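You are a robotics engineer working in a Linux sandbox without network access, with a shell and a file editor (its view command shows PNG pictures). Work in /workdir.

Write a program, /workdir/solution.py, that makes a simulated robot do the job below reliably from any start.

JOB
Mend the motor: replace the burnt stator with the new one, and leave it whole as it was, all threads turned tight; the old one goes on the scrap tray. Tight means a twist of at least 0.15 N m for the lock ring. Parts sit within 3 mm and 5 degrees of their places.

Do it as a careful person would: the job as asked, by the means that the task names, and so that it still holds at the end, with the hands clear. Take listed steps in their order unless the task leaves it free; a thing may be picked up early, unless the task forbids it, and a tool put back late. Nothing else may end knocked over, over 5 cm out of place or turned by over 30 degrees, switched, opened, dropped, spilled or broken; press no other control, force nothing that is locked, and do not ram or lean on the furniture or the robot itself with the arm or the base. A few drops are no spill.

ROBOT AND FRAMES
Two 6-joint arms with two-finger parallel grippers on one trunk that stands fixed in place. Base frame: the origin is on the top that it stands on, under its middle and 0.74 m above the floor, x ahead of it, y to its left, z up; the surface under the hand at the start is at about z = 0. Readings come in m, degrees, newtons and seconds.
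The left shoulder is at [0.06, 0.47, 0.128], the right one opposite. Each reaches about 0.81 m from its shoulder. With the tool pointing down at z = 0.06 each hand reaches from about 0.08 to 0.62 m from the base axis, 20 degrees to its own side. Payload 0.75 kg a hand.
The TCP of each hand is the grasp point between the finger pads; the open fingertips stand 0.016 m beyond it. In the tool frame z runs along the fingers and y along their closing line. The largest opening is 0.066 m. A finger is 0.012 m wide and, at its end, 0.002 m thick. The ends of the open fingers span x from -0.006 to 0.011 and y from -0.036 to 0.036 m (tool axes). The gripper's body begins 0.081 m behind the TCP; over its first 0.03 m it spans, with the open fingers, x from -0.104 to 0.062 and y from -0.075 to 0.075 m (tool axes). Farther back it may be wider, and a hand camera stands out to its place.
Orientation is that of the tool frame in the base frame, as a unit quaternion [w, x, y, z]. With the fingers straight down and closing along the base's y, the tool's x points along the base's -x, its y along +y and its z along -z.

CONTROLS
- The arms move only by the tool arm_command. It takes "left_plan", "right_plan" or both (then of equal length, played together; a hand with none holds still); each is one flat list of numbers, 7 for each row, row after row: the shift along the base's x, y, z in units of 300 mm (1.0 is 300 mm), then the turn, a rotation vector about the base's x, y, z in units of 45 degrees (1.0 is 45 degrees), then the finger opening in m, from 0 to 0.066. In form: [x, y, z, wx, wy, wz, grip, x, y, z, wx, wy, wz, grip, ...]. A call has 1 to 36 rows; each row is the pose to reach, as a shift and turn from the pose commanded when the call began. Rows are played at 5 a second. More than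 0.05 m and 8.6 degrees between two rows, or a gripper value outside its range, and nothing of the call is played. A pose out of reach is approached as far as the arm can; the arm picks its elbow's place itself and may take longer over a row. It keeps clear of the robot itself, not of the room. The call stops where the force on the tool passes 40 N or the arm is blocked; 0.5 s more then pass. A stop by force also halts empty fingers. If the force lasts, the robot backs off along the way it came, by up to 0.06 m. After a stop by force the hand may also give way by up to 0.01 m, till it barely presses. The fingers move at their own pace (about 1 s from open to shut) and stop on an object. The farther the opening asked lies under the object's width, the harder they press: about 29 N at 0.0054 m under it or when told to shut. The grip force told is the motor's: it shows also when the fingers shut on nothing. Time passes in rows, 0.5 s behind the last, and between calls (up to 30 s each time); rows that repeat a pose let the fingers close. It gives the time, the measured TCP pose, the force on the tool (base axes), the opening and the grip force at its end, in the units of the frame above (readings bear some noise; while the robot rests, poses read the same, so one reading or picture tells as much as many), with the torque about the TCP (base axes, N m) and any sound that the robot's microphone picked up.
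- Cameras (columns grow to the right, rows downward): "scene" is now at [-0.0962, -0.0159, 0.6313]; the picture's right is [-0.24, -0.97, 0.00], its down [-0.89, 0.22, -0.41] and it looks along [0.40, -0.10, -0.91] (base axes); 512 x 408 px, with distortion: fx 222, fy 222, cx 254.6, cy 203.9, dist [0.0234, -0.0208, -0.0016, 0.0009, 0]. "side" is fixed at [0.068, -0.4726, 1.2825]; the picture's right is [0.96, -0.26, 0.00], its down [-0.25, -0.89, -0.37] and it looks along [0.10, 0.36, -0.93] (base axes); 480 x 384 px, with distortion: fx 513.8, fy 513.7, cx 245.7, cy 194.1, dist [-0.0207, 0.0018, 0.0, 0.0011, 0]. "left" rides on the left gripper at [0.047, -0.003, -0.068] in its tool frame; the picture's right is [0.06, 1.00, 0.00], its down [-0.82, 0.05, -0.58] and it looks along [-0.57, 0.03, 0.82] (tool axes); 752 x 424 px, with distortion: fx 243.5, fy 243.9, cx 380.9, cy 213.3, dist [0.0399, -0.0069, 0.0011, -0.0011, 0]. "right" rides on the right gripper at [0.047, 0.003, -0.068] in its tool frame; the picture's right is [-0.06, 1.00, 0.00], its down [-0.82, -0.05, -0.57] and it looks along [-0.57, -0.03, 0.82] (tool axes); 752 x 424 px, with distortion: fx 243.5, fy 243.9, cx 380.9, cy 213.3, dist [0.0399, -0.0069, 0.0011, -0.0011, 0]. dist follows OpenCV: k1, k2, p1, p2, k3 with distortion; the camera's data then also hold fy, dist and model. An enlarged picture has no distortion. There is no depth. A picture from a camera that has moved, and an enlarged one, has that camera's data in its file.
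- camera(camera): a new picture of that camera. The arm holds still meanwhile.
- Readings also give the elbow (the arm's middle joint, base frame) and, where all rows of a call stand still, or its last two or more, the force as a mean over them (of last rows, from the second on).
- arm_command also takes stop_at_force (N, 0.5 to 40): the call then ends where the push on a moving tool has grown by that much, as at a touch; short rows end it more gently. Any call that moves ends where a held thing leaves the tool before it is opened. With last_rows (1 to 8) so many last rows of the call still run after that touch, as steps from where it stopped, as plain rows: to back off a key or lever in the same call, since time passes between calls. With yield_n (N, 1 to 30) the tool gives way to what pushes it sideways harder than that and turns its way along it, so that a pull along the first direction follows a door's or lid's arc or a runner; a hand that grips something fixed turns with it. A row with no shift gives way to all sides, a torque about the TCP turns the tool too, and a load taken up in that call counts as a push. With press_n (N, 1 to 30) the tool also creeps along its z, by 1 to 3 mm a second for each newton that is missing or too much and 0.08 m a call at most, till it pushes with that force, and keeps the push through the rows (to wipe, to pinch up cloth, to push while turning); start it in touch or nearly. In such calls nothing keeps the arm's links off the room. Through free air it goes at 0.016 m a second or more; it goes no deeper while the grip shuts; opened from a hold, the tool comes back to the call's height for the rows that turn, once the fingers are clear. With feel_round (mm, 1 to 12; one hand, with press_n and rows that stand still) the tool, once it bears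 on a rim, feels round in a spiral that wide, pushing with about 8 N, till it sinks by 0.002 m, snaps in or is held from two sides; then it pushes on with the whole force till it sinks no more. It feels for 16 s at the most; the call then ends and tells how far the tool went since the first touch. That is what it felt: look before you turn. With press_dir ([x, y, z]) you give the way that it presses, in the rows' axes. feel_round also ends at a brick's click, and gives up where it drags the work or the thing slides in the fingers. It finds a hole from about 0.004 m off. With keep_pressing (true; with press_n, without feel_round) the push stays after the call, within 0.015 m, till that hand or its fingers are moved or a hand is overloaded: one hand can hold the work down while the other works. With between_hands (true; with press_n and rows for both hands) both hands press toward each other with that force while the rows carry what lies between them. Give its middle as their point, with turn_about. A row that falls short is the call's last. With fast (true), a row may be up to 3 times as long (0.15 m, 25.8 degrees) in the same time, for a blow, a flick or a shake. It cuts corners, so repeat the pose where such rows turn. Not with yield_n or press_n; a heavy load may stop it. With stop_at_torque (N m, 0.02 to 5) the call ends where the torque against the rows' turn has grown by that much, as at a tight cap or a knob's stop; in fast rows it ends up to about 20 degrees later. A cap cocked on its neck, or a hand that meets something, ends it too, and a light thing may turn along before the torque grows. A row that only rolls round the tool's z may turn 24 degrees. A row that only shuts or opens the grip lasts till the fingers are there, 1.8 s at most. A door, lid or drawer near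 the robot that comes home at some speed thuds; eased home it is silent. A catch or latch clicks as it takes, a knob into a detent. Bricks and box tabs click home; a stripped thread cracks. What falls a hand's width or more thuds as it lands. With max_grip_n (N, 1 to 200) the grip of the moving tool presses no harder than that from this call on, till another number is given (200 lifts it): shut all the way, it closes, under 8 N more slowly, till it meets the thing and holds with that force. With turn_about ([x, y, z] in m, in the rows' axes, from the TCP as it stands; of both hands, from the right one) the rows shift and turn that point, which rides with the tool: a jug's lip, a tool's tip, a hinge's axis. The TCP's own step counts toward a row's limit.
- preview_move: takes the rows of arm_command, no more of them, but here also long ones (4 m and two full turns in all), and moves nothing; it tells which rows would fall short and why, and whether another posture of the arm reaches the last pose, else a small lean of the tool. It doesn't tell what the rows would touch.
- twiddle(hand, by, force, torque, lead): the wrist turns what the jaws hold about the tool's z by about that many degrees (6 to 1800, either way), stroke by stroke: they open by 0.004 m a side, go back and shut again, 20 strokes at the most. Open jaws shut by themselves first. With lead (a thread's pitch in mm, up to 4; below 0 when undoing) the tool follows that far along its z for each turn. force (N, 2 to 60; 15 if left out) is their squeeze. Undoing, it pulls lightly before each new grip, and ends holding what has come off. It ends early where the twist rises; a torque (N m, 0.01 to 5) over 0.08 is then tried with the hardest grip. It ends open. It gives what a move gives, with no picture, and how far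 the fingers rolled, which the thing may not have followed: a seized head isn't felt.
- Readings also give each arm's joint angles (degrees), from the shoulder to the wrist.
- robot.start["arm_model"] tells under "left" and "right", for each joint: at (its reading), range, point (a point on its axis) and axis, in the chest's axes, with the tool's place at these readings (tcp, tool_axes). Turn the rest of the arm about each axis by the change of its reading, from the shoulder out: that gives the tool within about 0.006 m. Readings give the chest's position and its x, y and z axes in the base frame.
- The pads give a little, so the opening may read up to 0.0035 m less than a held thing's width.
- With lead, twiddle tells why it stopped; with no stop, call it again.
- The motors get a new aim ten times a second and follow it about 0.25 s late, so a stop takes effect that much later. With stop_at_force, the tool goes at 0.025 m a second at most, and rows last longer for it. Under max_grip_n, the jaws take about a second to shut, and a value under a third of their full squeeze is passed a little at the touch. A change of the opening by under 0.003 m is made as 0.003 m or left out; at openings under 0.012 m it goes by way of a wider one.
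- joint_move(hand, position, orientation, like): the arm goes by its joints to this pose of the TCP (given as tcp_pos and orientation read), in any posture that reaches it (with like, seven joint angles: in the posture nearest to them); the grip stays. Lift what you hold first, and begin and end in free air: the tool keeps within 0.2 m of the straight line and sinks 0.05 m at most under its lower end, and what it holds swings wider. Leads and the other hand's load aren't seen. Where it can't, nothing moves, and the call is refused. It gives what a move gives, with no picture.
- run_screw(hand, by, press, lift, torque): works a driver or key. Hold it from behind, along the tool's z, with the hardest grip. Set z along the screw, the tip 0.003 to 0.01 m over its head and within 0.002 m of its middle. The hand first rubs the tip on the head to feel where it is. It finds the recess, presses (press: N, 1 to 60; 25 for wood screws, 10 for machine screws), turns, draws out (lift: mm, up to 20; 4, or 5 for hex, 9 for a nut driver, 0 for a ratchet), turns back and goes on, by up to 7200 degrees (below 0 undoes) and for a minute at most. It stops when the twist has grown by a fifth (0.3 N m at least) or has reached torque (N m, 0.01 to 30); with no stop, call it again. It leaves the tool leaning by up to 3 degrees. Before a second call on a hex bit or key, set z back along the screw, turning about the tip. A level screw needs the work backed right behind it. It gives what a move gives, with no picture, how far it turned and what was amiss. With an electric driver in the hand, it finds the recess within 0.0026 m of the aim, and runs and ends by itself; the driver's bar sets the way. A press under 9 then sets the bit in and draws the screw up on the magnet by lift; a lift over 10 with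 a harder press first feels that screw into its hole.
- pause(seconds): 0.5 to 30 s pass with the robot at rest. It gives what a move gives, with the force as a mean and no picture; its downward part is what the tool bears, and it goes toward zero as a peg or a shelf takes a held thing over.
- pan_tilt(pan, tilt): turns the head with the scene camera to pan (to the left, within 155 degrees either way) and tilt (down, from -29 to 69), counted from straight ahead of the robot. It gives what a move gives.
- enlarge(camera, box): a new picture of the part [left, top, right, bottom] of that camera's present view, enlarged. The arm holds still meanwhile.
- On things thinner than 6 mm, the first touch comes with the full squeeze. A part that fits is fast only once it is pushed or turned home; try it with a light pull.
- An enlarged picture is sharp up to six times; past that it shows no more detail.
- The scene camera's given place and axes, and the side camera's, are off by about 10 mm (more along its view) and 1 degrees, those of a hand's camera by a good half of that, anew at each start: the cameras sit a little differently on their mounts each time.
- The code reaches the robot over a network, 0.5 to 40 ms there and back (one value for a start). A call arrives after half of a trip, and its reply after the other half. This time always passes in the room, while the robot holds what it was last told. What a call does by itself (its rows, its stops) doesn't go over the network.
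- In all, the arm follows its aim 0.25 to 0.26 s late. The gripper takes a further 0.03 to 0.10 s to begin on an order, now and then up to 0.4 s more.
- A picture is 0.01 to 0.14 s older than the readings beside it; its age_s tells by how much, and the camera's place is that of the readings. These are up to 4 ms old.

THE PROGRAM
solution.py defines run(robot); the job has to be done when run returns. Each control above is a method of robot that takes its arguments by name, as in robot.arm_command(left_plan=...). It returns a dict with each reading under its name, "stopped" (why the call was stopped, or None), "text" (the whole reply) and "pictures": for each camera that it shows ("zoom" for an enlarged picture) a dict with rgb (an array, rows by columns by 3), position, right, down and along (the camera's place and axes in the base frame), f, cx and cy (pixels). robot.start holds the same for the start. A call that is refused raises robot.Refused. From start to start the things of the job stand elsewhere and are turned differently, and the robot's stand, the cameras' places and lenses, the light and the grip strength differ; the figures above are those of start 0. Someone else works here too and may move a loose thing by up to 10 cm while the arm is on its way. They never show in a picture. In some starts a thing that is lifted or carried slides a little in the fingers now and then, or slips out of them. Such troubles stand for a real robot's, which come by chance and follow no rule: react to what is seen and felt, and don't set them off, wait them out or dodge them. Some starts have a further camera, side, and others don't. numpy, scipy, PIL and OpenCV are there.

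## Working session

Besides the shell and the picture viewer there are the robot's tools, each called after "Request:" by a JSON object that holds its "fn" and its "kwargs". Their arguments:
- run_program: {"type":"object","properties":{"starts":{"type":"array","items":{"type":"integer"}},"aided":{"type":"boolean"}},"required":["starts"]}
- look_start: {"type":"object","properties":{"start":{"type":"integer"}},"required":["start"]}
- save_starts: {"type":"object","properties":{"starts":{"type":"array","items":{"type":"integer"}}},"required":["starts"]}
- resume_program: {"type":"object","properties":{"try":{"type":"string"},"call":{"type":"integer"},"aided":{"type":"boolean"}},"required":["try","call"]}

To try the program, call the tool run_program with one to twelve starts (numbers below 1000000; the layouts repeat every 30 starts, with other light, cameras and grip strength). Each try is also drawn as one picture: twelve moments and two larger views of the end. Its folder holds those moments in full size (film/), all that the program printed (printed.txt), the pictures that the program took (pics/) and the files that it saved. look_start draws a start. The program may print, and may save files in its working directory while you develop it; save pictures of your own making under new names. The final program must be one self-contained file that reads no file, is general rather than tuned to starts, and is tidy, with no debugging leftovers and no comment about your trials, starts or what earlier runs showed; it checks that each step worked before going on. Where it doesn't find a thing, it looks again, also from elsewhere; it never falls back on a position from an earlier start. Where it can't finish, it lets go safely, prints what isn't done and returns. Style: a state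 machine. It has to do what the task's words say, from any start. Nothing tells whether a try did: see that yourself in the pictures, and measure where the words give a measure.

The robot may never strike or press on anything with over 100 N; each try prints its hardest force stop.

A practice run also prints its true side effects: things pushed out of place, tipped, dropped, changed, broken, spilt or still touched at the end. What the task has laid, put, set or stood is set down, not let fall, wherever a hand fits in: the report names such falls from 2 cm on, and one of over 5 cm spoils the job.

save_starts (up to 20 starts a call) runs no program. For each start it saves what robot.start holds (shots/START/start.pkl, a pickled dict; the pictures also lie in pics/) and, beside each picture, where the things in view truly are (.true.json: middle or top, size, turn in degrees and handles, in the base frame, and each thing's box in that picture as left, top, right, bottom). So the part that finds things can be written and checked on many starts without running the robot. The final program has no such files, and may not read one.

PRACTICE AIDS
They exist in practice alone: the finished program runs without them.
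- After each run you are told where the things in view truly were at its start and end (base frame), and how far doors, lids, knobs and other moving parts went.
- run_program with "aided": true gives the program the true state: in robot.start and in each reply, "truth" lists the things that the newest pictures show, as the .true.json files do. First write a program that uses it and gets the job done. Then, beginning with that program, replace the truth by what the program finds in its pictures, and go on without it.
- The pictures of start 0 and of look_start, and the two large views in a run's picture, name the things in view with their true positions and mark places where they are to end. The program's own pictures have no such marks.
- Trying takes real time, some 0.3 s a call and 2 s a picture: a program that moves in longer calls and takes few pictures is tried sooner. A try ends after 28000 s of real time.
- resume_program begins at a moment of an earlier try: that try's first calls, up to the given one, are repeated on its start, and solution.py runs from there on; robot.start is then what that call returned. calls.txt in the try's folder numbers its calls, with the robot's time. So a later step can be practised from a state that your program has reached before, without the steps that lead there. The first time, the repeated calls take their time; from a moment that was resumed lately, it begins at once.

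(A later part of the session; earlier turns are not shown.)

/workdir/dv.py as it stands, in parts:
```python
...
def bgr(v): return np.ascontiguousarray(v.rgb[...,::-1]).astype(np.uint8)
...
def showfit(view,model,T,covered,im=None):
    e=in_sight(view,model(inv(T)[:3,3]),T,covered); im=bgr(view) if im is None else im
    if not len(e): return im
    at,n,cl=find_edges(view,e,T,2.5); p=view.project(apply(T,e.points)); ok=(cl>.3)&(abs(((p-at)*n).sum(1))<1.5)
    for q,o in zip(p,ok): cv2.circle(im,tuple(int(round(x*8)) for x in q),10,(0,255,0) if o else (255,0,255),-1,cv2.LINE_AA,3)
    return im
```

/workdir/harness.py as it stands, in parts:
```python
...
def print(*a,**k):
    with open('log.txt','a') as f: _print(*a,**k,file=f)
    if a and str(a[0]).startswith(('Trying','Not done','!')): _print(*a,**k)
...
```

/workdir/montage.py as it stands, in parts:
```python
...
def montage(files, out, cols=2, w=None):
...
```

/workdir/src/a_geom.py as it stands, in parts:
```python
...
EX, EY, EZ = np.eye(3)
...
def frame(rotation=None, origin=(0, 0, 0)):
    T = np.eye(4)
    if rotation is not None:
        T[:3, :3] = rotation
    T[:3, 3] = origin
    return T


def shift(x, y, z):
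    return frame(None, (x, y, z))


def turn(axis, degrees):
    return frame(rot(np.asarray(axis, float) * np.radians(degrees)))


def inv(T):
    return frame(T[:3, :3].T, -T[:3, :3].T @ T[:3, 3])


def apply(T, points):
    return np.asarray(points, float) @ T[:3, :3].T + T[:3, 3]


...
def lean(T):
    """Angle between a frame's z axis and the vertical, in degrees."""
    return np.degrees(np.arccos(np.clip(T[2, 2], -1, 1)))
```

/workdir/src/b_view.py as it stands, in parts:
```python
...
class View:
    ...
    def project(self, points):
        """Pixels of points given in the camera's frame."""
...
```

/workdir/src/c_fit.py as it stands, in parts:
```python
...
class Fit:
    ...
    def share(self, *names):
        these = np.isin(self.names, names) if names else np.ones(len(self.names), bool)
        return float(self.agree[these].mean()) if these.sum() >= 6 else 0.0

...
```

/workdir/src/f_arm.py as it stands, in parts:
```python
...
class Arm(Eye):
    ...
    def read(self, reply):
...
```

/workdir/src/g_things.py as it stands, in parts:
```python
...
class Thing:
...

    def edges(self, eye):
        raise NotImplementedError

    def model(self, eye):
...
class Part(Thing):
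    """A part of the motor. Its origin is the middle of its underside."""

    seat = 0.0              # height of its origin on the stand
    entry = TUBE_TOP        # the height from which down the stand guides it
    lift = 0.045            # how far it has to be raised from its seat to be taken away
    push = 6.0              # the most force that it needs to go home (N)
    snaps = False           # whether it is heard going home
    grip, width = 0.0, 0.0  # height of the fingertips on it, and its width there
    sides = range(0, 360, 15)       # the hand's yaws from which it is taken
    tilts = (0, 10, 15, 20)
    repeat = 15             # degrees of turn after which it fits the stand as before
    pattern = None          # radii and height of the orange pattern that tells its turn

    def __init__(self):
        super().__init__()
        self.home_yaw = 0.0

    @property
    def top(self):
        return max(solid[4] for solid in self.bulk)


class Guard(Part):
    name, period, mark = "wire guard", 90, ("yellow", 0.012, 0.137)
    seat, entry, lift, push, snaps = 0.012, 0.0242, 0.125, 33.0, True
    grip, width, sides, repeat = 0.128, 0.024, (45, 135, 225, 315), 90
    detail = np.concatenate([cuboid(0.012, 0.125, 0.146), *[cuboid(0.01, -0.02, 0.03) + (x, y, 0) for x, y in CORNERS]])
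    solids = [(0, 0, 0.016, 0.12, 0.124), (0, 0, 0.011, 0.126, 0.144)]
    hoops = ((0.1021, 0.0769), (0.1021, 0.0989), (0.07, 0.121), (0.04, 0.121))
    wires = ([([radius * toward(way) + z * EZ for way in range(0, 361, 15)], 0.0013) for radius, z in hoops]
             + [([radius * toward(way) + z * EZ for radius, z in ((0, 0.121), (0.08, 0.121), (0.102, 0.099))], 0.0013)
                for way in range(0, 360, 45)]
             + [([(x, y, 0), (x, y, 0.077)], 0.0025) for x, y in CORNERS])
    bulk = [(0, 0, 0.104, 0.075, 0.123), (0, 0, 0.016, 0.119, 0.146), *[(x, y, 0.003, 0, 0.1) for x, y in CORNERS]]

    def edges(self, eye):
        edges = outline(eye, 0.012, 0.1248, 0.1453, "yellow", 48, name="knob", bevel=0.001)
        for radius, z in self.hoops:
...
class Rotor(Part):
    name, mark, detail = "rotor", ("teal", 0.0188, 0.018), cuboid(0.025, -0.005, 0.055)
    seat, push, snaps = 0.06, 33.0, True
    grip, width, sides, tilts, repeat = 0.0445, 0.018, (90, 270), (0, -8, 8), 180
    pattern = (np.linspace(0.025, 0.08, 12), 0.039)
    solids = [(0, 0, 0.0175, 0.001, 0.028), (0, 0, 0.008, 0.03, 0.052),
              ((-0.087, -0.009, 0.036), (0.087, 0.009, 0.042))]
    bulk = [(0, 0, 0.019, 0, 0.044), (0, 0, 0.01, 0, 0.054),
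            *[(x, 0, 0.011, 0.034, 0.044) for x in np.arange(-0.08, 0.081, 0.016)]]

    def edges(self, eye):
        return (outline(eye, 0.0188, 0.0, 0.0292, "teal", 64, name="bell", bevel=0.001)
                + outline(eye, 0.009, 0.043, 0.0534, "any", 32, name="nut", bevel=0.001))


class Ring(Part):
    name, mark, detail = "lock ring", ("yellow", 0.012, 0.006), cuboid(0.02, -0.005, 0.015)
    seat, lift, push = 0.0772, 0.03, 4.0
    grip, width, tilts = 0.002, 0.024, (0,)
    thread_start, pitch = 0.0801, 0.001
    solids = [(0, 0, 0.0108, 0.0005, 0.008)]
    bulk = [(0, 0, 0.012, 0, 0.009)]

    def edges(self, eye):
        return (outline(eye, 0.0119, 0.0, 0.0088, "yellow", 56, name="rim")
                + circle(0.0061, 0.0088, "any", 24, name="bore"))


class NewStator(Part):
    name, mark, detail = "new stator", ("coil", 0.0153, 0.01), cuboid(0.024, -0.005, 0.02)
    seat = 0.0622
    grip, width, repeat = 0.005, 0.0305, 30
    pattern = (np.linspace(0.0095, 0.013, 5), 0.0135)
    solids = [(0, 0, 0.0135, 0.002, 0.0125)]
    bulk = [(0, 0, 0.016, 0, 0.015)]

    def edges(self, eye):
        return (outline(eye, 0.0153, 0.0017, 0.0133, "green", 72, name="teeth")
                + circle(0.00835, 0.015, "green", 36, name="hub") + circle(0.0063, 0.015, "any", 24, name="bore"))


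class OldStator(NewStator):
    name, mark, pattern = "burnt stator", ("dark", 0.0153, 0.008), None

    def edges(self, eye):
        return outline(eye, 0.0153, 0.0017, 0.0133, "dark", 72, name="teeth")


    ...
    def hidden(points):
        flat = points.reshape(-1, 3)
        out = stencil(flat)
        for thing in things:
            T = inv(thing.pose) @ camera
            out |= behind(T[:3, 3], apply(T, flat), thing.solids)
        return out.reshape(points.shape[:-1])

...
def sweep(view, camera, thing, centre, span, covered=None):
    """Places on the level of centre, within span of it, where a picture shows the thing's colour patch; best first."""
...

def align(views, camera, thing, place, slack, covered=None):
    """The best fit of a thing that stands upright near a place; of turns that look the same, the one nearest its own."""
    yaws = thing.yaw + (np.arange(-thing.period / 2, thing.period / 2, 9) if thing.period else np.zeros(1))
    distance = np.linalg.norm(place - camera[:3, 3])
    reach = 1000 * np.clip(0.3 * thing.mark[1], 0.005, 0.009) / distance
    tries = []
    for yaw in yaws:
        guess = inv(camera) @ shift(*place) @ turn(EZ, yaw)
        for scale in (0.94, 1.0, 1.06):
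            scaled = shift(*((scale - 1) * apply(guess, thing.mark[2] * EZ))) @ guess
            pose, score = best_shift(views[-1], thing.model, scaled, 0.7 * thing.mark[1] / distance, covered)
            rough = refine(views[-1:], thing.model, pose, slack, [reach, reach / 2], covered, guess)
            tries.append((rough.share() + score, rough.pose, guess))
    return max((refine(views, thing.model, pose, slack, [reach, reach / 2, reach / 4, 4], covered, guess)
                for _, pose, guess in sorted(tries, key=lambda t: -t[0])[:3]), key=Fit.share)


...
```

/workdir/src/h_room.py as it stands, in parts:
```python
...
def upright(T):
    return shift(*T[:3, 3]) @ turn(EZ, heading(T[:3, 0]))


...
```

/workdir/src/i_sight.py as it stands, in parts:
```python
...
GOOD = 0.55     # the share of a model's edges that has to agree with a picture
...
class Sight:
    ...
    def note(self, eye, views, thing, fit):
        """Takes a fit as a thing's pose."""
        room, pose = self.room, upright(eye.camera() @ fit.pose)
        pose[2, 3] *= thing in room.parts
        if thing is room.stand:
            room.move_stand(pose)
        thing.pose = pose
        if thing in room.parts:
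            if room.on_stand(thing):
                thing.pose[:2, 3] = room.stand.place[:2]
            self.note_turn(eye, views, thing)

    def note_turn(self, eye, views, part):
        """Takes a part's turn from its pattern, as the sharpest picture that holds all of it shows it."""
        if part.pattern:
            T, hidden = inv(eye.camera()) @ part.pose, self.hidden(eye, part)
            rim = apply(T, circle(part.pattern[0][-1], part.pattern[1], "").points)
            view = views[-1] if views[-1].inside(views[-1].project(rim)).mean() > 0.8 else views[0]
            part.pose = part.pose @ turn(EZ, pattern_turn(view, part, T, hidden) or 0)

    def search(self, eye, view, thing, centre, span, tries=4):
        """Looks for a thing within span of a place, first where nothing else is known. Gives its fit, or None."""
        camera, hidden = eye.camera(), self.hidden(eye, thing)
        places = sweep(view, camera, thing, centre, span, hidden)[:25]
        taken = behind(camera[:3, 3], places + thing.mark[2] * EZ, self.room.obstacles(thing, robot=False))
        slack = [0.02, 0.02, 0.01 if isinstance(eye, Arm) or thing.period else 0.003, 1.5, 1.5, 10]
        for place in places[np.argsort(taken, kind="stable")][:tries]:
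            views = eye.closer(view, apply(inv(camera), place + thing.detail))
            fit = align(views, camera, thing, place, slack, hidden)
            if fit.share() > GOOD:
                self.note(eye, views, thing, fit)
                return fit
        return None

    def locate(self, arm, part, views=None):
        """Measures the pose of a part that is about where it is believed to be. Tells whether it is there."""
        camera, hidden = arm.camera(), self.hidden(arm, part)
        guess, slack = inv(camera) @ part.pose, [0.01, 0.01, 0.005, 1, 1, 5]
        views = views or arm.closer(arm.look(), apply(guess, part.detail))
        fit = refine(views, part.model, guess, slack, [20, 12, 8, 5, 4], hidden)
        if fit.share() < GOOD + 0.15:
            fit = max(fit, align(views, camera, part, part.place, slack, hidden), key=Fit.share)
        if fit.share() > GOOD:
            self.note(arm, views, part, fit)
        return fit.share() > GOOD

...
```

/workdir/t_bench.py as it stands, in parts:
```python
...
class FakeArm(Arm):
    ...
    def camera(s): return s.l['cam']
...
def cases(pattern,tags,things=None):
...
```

```bash
cd /workdir && cut -c1-250 runs/035_start4/log.txt | grep -v believed
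```

```text
== RING_OFF call 90 t=None real 0s cpu 0s
  [93] fly: miss [-4.1  0.5 -0.5] l tip=[374.  469.4 250.5] roll=0 lean=[-0.2  0.3] F=[-3.9  0.8 -2.7] w=0.0317
  [95] fly: miss [-1.9  0.  -0.4] r tip=[202.3  -6.5 129.6] roll=-6 lean=[-0.  -0.1] F=[-3.6 -8.3 -2.4] w=0.0659
  [96] stand: 0.91/2 corr [0.4 0.1 0.3] [-0.2  0.  -0.1] thrust stand [200.4  -6.5  -0. ] yaw 6.5
  [100] stand: 0.90/2 corr [ 0.3  1.3 -0.2] [ 0.1 -0.3 -0.3] thrust stand [200.4  -6.5  -0. ] yaw 6.5
  [100] locate: True 0.89/1 lock ring [200.4  -6.5  77.4] yaw 6.5 moved [0.  0.  0.2]
  [107] grip: tilt 0 hold [-0.1  0.4  2.2] r tip=[200.   -6.5  81.6] roll=-150 lean=[-0.   0.4] F=[1.9 7.8 0.2] w=0.0224 part=[200.4  -6.5  77.4] lean 0.0 yaw 6.5
Trying to unscrew the lock ring: stop.
!== RECOVER call 107 t=152.4 real 17s cpu 1s
```

```bash
cd /workdir && python3 - <<'EOF'
def sub(p,*pairs):
    s=open(p).read()
    for a,b in pairs:
        assert s.count(a)==1,(p,a,s.count(a))
        s=s.replace(a,b)
    open(p,'w').write(s)
open('ed.py','w').write('''def sub(p,*pairs):
    p='/workdir/src/'+p; s=open(p).read()
    for a,b in pairs:
        assert s.count(a)==1,(p,a,s.count(a))
        s=s.replace(a,b)
    open(p,'w').write(s)
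''')
from ed import sub
sub('g_things.py',
('''    def edges(self, eye):
        raise NotImplementedError
''','''    def stances(self):
        """Poses about its origin to fit it from: as it is believed to stand, at each turn that looks different."""
        stance = np.eye(4) if self.pose is None else frame(self.pose[:3, :3])
        return [turn(EZ, yaw) @ stance for yaw in np.arange(-self.period / 2, self.period / 2 + 1, 9)[:10]]

    def edges(self, eye):
        raise NotImplementedError
'''),
('''    repeat = 15             # degrees''','''    belly = 0.0             # the height at which it is taken when it lies on its side
    lying_tilts = (85, 75, 65)      # the hand's angles to its axis then
    repeat = 15             # degrees'''),
('''        return max(solid[4] for solid in self.bulk)
''','''        return max(solid[4] for solid in self.bulk)

    @property
    def lies(self):
        return lean(self.pose) > 50

    def grasps(self):
        if self.lies:
            return [grasp for tilt in self.lying_tilts for grasp in ((270, tilt), (90, -tilt))]
        return [(side, tilt) for tilt in self.tilts for side in self.sides]

    def tumbles(self):
        """Poses to fit it from after a fall, about the point under its colour patch."""
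        _, radius, height = self.mark
        return [turn(EZ, yaw) for yaw in (range(0, self.period, 9) if self.period else [self.yaw])] + [
            shift(0, 0, radius) @ turn(EZ, yaw) @ turn(EX, tip) @ shift(0, 0, -height)
            for tip, step in ((35, 45), (90, 20)) for yaw in range(0, 360, step) if self.belly]
'''),
('''    grip, width, sides, tilts, repeat = 0.0445, 0.018, (90, 270), (0, -8, 8), 180
''','''    grip, width, sides, tilts, repeat = 0.0445, 0.018, (90, 270), (0, -8, 8), 180
    belly, lying_tilts = 0.051, (58,)
'''),
('''    grip, width, tilts = 0.002, 0.024, (0,)
''','''    grip, width, tilts, belly = 0.002, 0.024, (0,), 0.0044
'''),
('''    grip, width, repeat = 0.005, 0.0305, 30
''','''    grip, width, repeat, belly = 0.005, 0.0305, 30, 0.0075
'''),
('''def align(views, camera, thing, place, slack, covered=None):
    """The best fit of a thing that stands upright near a place; of turns that look the same, the one nearest its own."""
    yaws = thing.yaw + (np.arange(-thing.period / 2, thing.period / 2, 9) if thing.period else np.zeros(1))
''','''def align(views, camera, thing, place, stances, slack, covered=None):
    """The best fit of a thing that is near a place in about one of some stances."""
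'''),
('''    for yaw in yaws:
        guess = inv(camera) @ shift(*place) @ turn(EZ, yaw)
''','''    for stance in stances:
        guess = inv(camera) @ shift(*place) @ stance
'''))
sub('i_sight.py',
('''        room, pose = self.room, upright(eye.camera() @ fit.pose)
        pose[2, 3] *= thing in room.parts
''','''        room, pose = self.room, eye.camera() @ fit.pose
        if lean(pose) < 5 or thing not in room.parts:
            pose = upright(pose)
        pose[2, 3] *= thing in room.parts
'''),
("        if part.pattern:\n","        if part.pattern and not part.lies:\n"),
('''            fit = align(views, camera, thing, place, slack, hidden)
''','''            fit = align(views, camera, thing, place, thing.stances(), slack, hidden)
            if fit.share() < GOOD + 0.15 and thing in self.room.parts and isinstance(eye, Arm):
                fallen = align(views, camera, thing, place, thing.tumbles(), [0.02, 0.02, 0.02, 15, 15, 15], hidden)
                fit = fallen if fallen.share() > max(fit.share(), GOOD) + 0.1 else fit
'''),
("align(views, camera, part, part.place, slack, hidden)","align(views, camera, part, part.place, part.stances(), slack, hidden)"))
EOF
cat > t_x.py <<'EOF'
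from t_bench import *
ims=[]
for run,l,vs,room,th in cases('runs/034_start10',['search'],['OldStator']):
    if l['call']>262: break
    arm=FakeArm(l,vs[:1]); S=Sight(room); cam=l['cam']; hid=S.hidden(arm,th); t0=time.time()
    pl=sweep(vs[0],cam,th,th.place*(1,1,0),(.2,.2),hid)[:5]; im=bgr(vs[0])
    for k,p in enumerate(pl): cv2.putText(im,str(k),tuple(int(x) for x in vs[0].project(apply(inv(cam),p))),0,.6,(0,255,0),2)
    got=[]; note=S.note; S.note=lambda e,v,t,f:(got.append(f),note(e,v,t,f))
    r=S.search(arm,vs[0],th,th.place*(1,1,0),(.2,.2),4)
    print(l['call'],r and r.share(),th.place,lean(th.pose),th.yaw,time.time()-t0)
    if r: im=showfit(vs[0],th.model,r.pose,hid,im)
    ims.append(im)
montage(ims[:6],'v/a.png',2)
EOF
python3 t_x.py
```

```text
232 1.0 [ 0.1207 -0.0908  0.0078] 94.80449679192286 161.34532011217092 1.6894967555999756
237 1.0 [ 0.1277 -0.0779  0.0114] 90.29222717721798 -20.914579254499024 1.8394074440002441
242 1.0 [ 0.1298 -0.0773  0.0103] 91.20731423122425 -21.43963137523975 1.6603143215179443
247 0.6547619047619048 [0.2454 0.0824 0.0397] 100.59879040476085 -4.7188430111984525 1.6126799583435059
252 0.8260869565217391 [ 0.1295 -0.091   0.0008] 0.0 -5.164964420917613 0.7030167579650879
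260 1.0 [ 0.1264 -0.0883 -0.0002] 0.0 -5.159399864032174 0.7344264984130859
```

View /workdir/v/a.png

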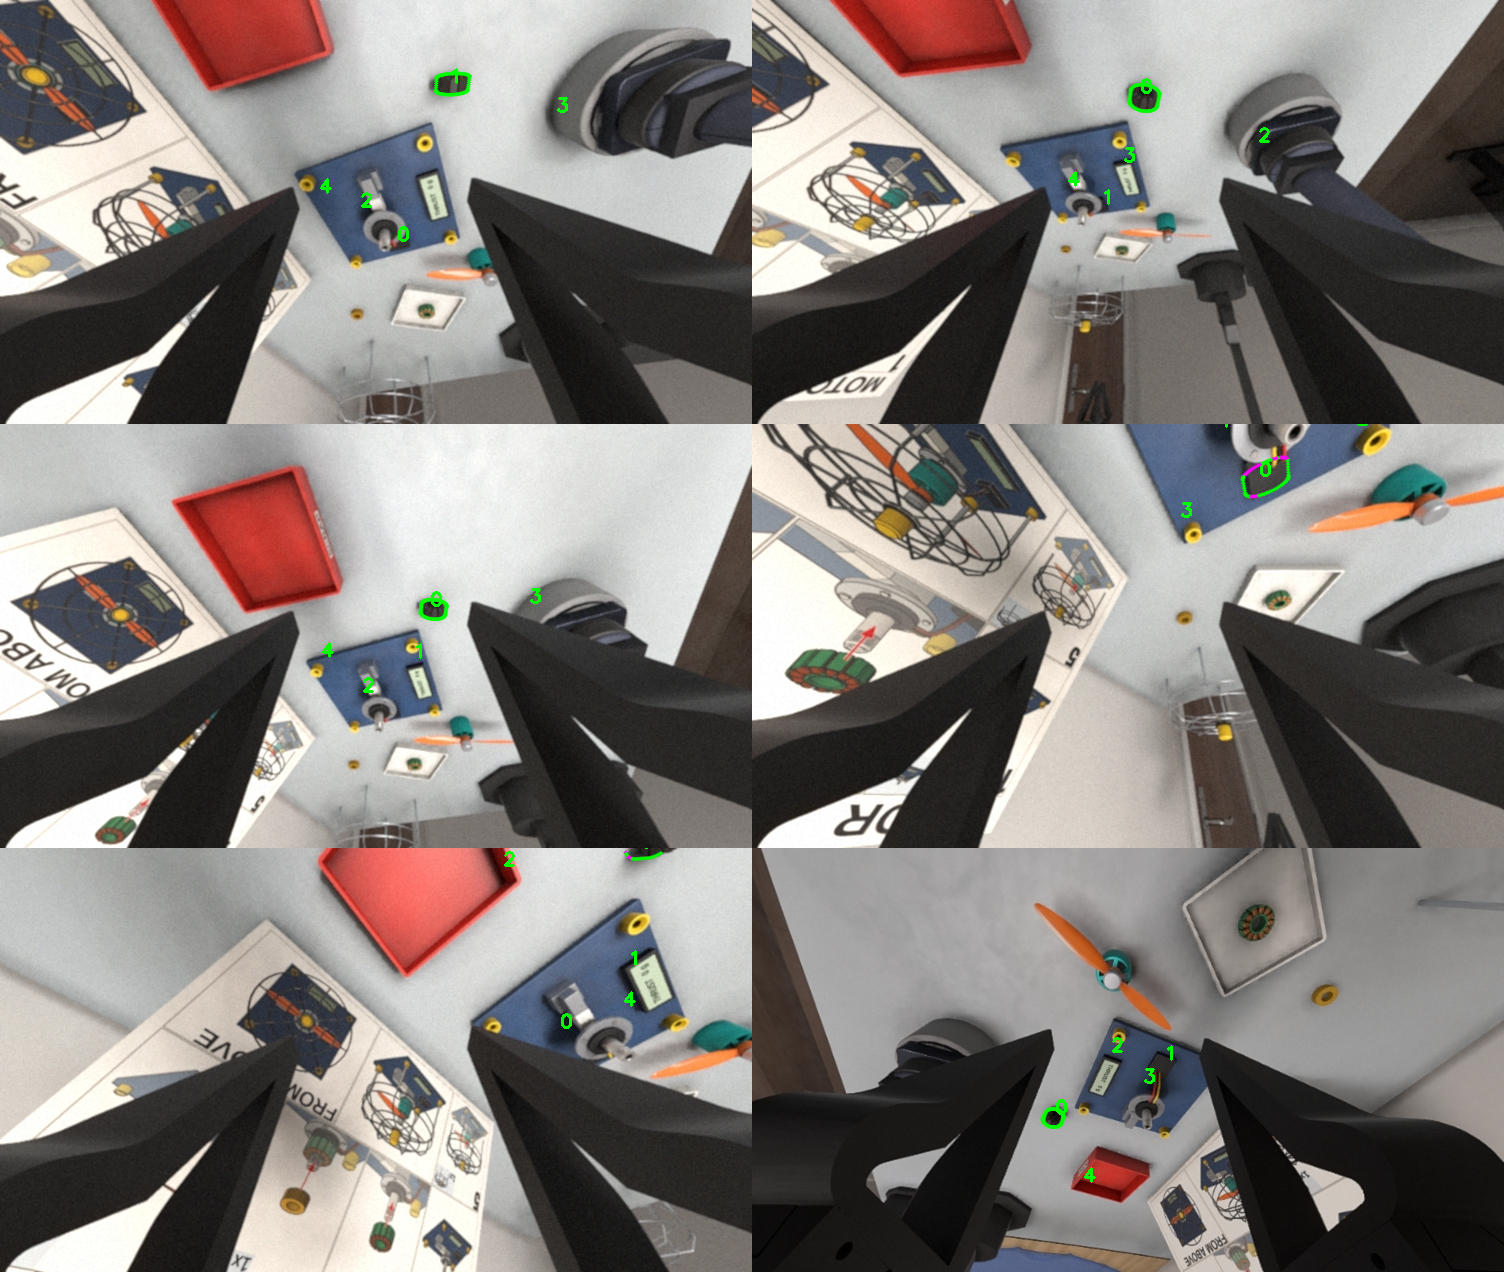

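```bash
cd /workdir && wc -l src/*.py && cat src/g_things.py
```

```text
   65 src/a_geom.py
   91 src/b_view.py
  234 src/c_fit.py
   44 src/d_fingers.py
   51 src/e_kin.py
  260 src/f_arm.py
  324 src/g_things.py
  209 src/h_room.py
  114 src/i_sight.py
  442 src/j_job.py
 1834 total


# ---------------------------------------------------------------- the things, each in its own frame with z up

TUBE_TOP = 0.0873
CORNERS = 0.0723 * np.array([(1, 1), (-1, 1), (-1, -1), (1, -1)])


def cuboid(half, low, high):
    return np.array([(x, y, z) for x in (-half, half) for y in (-half, half) for z in (low, high)])


def square(eye, half, low, high, colour, name):
    """The silhouette of a flat square box."""
    edges = Edges()
    for k in range(4):
        out, across = toward(90 * k), 0.87 * half * toward(90 * k + 90)
        side_shows = eye @ out > half + 0.1 * eye[2] * (low > 0)
        middle = half * out + EZ * (low if side_shows else high)
        edges += line(middle - across, middle + across, EZ if side_shows else -out, colour, 20, name)
    return edges


class Thing:
    """Something to be found in pictures and kept clear of."""

    name = ""
    period = 0              # degrees of turn after which its edges look the same; 0 if it is round
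    mark = ("", 0.0, 0.0)   # colour, radius and height of the patch that it is searched by
    vivid = 0.06            # by how much that patch stands out, at the least
    detail = ()             # points round what is worth enlarging
    solids = ()             # what hides other things from a camera
    wires = ()              # lines of points, each with its radius, that do so too
    bulk = ()               # upright cylinders (x, y, radius, low, high) that the hands keep clear of

    def __init__(self):
        self.pose = None

    @property
    def place(self):
        return self.pose[:3, 3]

    @property
    def yaw(self):
        return 0.0 if self.pose is None else heading(self.pose[:3, 0])

    def stances(self):
        """Poses about its origin to fit it from: as it is believed to stand, at each turn that looks different."""
        stance = np.eye(4) if self.pose is None else frame(self.pose[:3, :3])
        return [turn(EZ, yaw) @ stance for yaw in np.arange(-self.period / 2, self.period / 2 + 1, 9)[:10]]

    def edges(self, eye):
        raise NotImplementedError

    def model(self, eye):
        edges = self.edges(eye)
        return edges[~behind(eye, edges.points, self.solids)]


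class Stand(Thing):
    name, period, mark, detail = "thrust stand", 90, ("blue", 0.086, 0.01), cuboid(0.11, 0, 0.06)
    solids = [(0, 0, 0.0235, 0.052, 0.054), (0, 0, 0.015, 0.055, 0.059), (0, 0, 0.0055, 0.059, 0.085)]
    bulk = [(0, 0, 0.092, 0, 0.016), (0, 0, 0.065, 0, 0.05), (0, 0, 0.025, 0, 0.06), (0, 0, 0.007, 0, TUBE_TOP),
            *[(x, y, 0.02, 0, 0.025) for x, y in CORNERS]]

    def edges(self, eye):
        edges = square(eye, 0.086, 0.0035, 0.0115, "blue", "plate")
        for corner in CORNERS:
            edges += outline(eye, 0.008, 0.013, 0.0242, "yellow", 24, corner, "socket")
        edges += outline(eye, 0.0248, 0.051, 0.055, "-blue", 48, name="flange")
        return edges + circle(0.0029, 0.0863, "dark", 16, name="hole")


class ScrapTray(Thing):
    name, period, mark, detail = "scrap tray", 90, ("red", 0.06, 0.014), cuboid(0.09, 0, 0.03)
    vivid, floor = 0.5, 0.004
    bulk = [(0, 0, 0.055, 0, floor)] + [(*(0.058 * toward(side) + along * toward(side + 90))[:2], 0.007, 0, 0.028)
                                        for side in range(0, 360, 90) for along in np.arange(-0.058, 0.05, 0.0145)]

    def edges(self, eye):
        return square(eye, 0.06, 0.0, 0.028, "red", "rim")


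class SparesTray(Thing):
    name, floor = "spares tray", 0.004
    bulk = [(0, 0, 0.055, 0, floor)] + [(*0.063 * toward(way)[:2], 0.013, 0, 0.013) for way in range(0, 360, 20)]


class Leaflet(Thing):
    """A stiff sheet that leans back from its origin, the middle of its foot."""

    name, half_width, length, up = "leaflet", 0.21, 0.297, np.array([0.454, 0.0, 0.891])
    bulk = [(depth, y, 0.02, 0, min(0.27, 0.02 + 2 * depth))
            for y in np.linspace(-0.21, 0.21, 17) for depth in np.arange(0.005, 0.19, 0.02)]

    @classmethod
    def border(cls, beyond):
        """Points on a line that runs at some distance round the sheet."""
        half, shares = (cls.half_width + beyond) * EY, np.linspace(0, 1, 20)[:, None]
        foot, top = -beyond * (EX if beyond > 0 else cls.up), (cls.length + beyond) * cls.up
        corners = [foot - half, foot + half, top + half, top - half]
        return np.concatenate([a + shares * (b - a) for a, b in zip(corners, np.roll(corners, 1, 0))])


class Part(Thing):
    """A part of the motor. Its origin is the middle of its underside."""

    seat = 0.0              # height of its origin on the stand
    entry = TUBE_TOP        # the height from which down the stand guides it
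    lift = 0.045            # how far it has to be raised from its seat to be taken away
    push = 6.0              # the most force that it needs to go home (N)
    snaps = False           # whether it is heard going home
    grip, width = 0.0, 0.0  # height of the fingertips on it, and its width there
    sides = range(0, 360, 15)       # the hand's yaws from which it is taken
    tilts = (0, 10, 15, 20)
    belly = 0.0             # the height at which it is taken when it lies on its side
    lying_tilts = (85, 75, 65)      # the hand's angles to its axis then
    repeat = 15             # degrees of turn after which it fits the stand as before
    pattern = None          # radii and height of the orange pattern that tells its turn

    def __init__(self):
        super().__init__()
        self.home_yaw = 0.0

    @property
    def top(self):
        return max(solid[4] for solid in self.bulk)

    @property
    def lies(self):
        return lean(self.pose) > 50

    def grasps(self):
        if self.lies:
            return [grasp for tilt in self.lying_tilts for grasp in ((270, tilt), (90, -tilt))]
        return [(side, tilt) for tilt in self.tilts for side in self.sides]

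    def tumbles(self):
        """Poses to fit it from after a fall, about the point under its colour patch."""
        _, radius, height = self.mark
        return [turn(EZ, yaw) for yaw in (range(0, self.period, 9) if self.period else [self.yaw])] + [
            shift(0, 0, radius) @ turn(EZ, yaw) @ turn(EX, tip) @ shift(0, 0, -height)
            for tip, step in ((35, 45), (90, 20)) for yaw in range(0, 360, step) if self.belly]


class Guard(Part):
    name, period, mark = "wire guard", 90, ("yellow", 0.012, 0.137)
    seat, entry, lift, push, snaps = 0.012, 0.0242, 0.125, 33.0, True
    grip, width, sides, repeat = 0.128, 0.024, (45, 135, 225, 315), 90
    detail = np.concatenate([cuboid(0.012, 0.125, 0.146), *[cuboid(0.01, -0.02, 0.03) + (x, y, 0) for x, y in CORNERS]])
    solids = [(0, 0, 0.016, 0.12, 0.124), (0, 0, 0.011, 0.126, 0.144)]
    hoops = ((0.1021, 0.0769), (0.1021, 0.0989), (0.07, 0.121), (0.04, 0.121))
    wires = ([([radius * toward(way) + z * EZ for way in range(0, 361, 15)], 0.0013) for radius, z in hoops]
             + [([radius * toward(way) + z * EZ for radius, z in ((0, 0.121), (0.08, 0.121), (0.102, 0.099))], 0.0013)
                for way in range(0, 360, 45)]
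             + [([(x, y, 0), (x, y, 0.077)], 0.0025) for x, y in CORNERS])
    bulk = [(0, 0, 0.104, 0.075, 0.123), (0, 0, 0.016, 0.119, 0.146), *[(x, y, 0.003, 0, 0.1) for x, y in CORNERS]]

    def edges(self, eye):
        edges = outline(eye, 0.012, 0.1248, 0.1453, "yellow", 48, name="knob", bevel=0.001)
        for radius, z in self.hoops:
            edges += wire(circle(radius, z, "wire", 48, name="cage"), 0.0013)
        for k in range(8):
            out, across = toward(45 * k), toward(45 * k + 90)
            edges += wire(line(0.02 * out + 0.121 * EZ, 0.08 * out + 0.121 * EZ, across, "wire", 10, "cage"), 0.0013)
            if k % 2:
                edges += wire(line(0.1022 * out + 0.006 * EZ, 0.1022 * out + 0.07 * EZ, across, "wire", 20, "leg"),
                              0.0025)
        return edges


class Rotor(Part):
    name, mark, detail = "rotor", ("teal", 0.0188, 0.018), cuboid(0.025, -0.005, 0.055)
    seat, push, snaps = 0.06, 33.0, True
    grip, width, sides, tilts, repeat = 0.0445, 0.018, (90, 270), (0, -8, 8), 180
    belly, lying_tilts = 0.051, (58,)
    pattern = (np.linspace(0.025, 0.08, 12), 0.039)
    solids = [(0, 0, 0.0175, 0.001, 0.028), (0, 0, 0.008, 0.03, 0.052),
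              ((-0.087, -0.009, 0.036), (0.087, 0.009, 0.042))]
    bulk = [(0, 0, 0.019, 0, 0.044), (0, 0, 0.01, 0, 0.054),
            *[(x, 0, 0.011, 0.034, 0.044) for x in np.arange(-0.08, 0.081, 0.016)]]

    def edges(self, eye):
        return (outline(eye, 0.0188, 0.0, 0.0292, "teal", 64, name="bell", bevel=0.001)
                + outline(eye, 0.009, 0.043, 0.0534, "any", 32, name="nut", bevel=0.001))


class Ring(Part):
    name, mark, detail = "lock ring", ("yellow", 0.012, 0.006), cuboid(0.02, -0.005, 0.015)
    seat, lift, push = 0.0772, 0.03, 4.0
    grip, width, tilts, belly = 0.002, 0.024, (0,), 0.0044
    thread_start, pitch = 0.0801, 0.001
    solids = [(0, 0, 0.0108, 0.0005, 0.008)]
    bulk = [(0, 0, 0.012, 0, 0.009)]

    def edges(self, eye):
        return (outline(eye, 0.0119, 0.0, 0.0088, "yellow", 56, name="rim")
                + circle(0.0061, 0.0088, "any", 24, name="bore"))


class NewStator(Part):
    name, mark, detail = "new stator", ("coil", 0.0153, 0.01), cuboid(0.024, -0.005, 0.02)
    seat = 0.0622
    grip, width, repeat, belly = 0.005, 0.0305, 30, 0.0075
    pattern = (np.linspace(0.0095, 0.013, 5), 0.0135)
    solids = [(0, 0, 0.0135, 0.002, 0.0125)]
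    bulk = [(0, 0, 0.016, 0, 0.015)]

    def edges(self, eye):
        return (outline(eye, 0.0153, 0.0017, 0.0133, "green", 72, name="teeth")
                + circle(0.00835, 0.015, "green", 36, name="hub") + circle(0.0063, 0.015, "any", 24, name="bore"))


class OldStator(NewStator):
    name, mark, pattern = "burnt stator", ("dark", 0.0153, 0.008), None

    def edges(self, eye):
        return outline(eye, 0.0153, 0.0017, 0.0133, "dark", 72, name="teeth")


# ---------------------------------------------------------------- finding things in pictures

def hidden_by(things, camera, stencil):
    """A test of which points (camera frame) lie behind these things, or in the stencil."""
    for thing in things:
        for points, radius in thing.wires:
            stencil.stroke(apply(inv(camera) @ thing.pose, points), radius)

    def hidden(points):
        flat = points.reshape(-1, 3)
        out = stencil(flat)
        for thing in things:
            T = inv(thing.pose) @ camera
            out |= behind(T[:3, 3], apply(T, flat), thing.solids)
        return out.reshape(points.shape[:-1])

    return hidden


def sweep(view, camera, thing, centre, span, covered=None):
    """Places on the level of centre, within span of it, where a picture shows the thing's colour patch; best first."""
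    colour, radius, height = thing.mark
    image = np.maximum(view.map(colour), np.median(view.map(colour)))
    step = np.clip(radius / 3, 0.004, 0.012)
    grid = np.stack(np.meshgrid(*[np.arange(-s, s + 1e-6, step) for s in span], [height], indexing="ij"), -1)[:, :, 0]
    means = []
    for spots in (circle(0.45 * radius, 0, "", 7) + circle(0.8 * radius, 0, "", 13), circle(1.65 * radius, 0, "", 16)):
        points = apply(inv(camera), (centre + grid)[:, :, None] + spots.points)
        pixels = view.project(points)
        valid = view.inside(pixels) & (points[..., 2] > 0.02) & (True if covered is None else ~covered(points))
        means.append(((view.sample(image, pixels) * valid).sum(2) / np.maximum(valid.sum(2), 1), valid.mean(2)))
    score = (means[0][0] - means[1][0]) * np.minimum(1, 2 * np.minimum(means[0][1], means[1][1])) ** 2
    peaks = (score == ndimage.maximum_filter(score, int(2 * radius / step) + 1)) & (score > thing.vivid)
    return (centre + grid[peaks] - height * EZ)[np.argsort(-score[peaks])]


def align(views, camera, thing, place, stances, slack, covered=None):
    """The best fit of a thing that is near a place in about one of some stances."""
    distance = np.linalg.norm(place - camera[:3, 3])
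    reach = 1000 * np.clip(0.3 * thing.mark[1], 0.005, 0.009) / distance
    tries = []
    for stance in stances:
        guess = inv(camera) @ shift(*place) @ stance
        for scale in (0.94, 1.0, 1.06):
            scaled = shift(*((scale - 1) * apply(guess, thing.mark[2] * EZ))) @ guess
            pose, score = best_shift(views[-1], thing.model, scaled, 0.7 * thing.mark[1] / distance, covered)
            rough = refine(views[-1:], thing.model, pose, slack, [reach, reach / 2], covered, guess)
            tries.append((rough.share() + score, rough.pose, guess))
    return max((refine(views, thing.model, pose, slack, [reach, reach / 2, reach / 4, 4], covered, guess)
                for _, pose, guess in sorted(tries, key=lambda t: -t[0])[:3]), key=Fit.share)


def pattern_turn(view, part, T, covered=None):
    """By how many degrees a part's orange pattern is turned from its x axis; None if it can't be made out."""
    (radii, height), period = part.pattern, part.repeat
    points = apply(T, [circle(radius, height, "", 360).points for radius in radii])
    pixels = view.project(points)
    valid = view.inside(pixels) & (True if covered is None else ~covered(points))
    orange = np.clip(view.sample(view.map("orange"), pixels), 0, 0.5) * valid
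    folded = orange.reshape(-1, period).sum(0) / np.maximum(valid.reshape(-1, period).sum(0), len(radii) / 2)
    if folded.max() - folded.min() < 0.04:
        return None
    weight = np.maximum(folded - (0.65 * folded.max() + 0.35 * folded.min()), 0)
    return np.angle((weight * np.exp(2j * np.pi * (np.arange(period) + 0.5) / period)).sum()) * period / (2 * np.pi)


def survey_maps(view, camera, known):
    """Which pixels show marks or edges, not plain surface, and which show the known solids."""
    colours = cv2.GaussianBlur(view.rgb, (0, 0), 1.0)
    contrast = cv2.morphologyEx(colours, cv2.MORPH_GRADIENT, np.ones((3, 3), np.uint8)).max(2)
    busy = (contrast / (colours.mean(2) + 25) > 0.075).astype(np.float32)
    masked = np.zeros_like(busy)
    for x, y, radius, low, high in known:
        rims = np.concatenate([circle(radius + 0.02, z, "", 16, (x, y)).points for z in (low, high + 0.005)])
        cv2.fillConvexPoly(masked, cv2.convexHull(view.project(apply(inv(camera), rims)).astype(np.int32)), 1)
    return busy * (1 - masked), masked


def table_outline(view, camera, known):
    """Where the plain table ends, along rays that fan out from under the camera."""
    ways = np.array([toward(way) for way in range(-80, 81)])
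    points = camera[:3, 3] * (1, 1, 0) + ways[:, None] * np.arange(0.25, 0.95, 0.004)[:, None]
    met = view.sample(survey_maps(view, camera, known)[0], view.project(apply(inv(camera), points))) > 0.5
    met[:, -1] = True
    return points[np.arange(len(ways)), ndimage.median_filter(met.argmax(1), 5)]


def find_leaflet(view, camera, known):
    """The pose at which the leaflet's sheet best covers a printed area with plain surroundings, and how well."""
    busy, masked = survey_maps(view, camera, known)
    printed = cv2.morphologyEx(busy, cv2.MORPH_CLOSE, cv2.getStructuringElement(cv2.MORPH_ELLIPSE, (21, 21)))
    printed = cv2.GaussianBlur(cv2.morphologyEx(printed, cv2.MORPH_OPEN, np.ones((7, 7), np.uint8)), (0, 0), 2)
    places = np.stack(np.meshgrid(np.arange(0.25, 0.65, 0.01), np.arange(-0.3, 0.3, 0.01), [0]), -1).reshape(-1, 1, 3)
    best = (0.0, None)
    for yaw in range(-24, 25, 3):
        means = []
        for beyond in (-0.02, 0.02):
            pixels = view.project(apply(inv(camera), places + apply(turn(EZ, yaw), Leaflet.border(beyond))))
            shows = (1 - view.sample(masked, pixels)) * view.inside(pixels)
            means.append((view.sample(printed, pixels) * shows).sum(1) / (shows.sum(1) + 3))
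        score = means[0] - means[1]
        if score.max() > best[0]:
            best = (score.max(), shift(*places[score.argmax(), 0]) @ turn(EZ, yaw))
    return best
```

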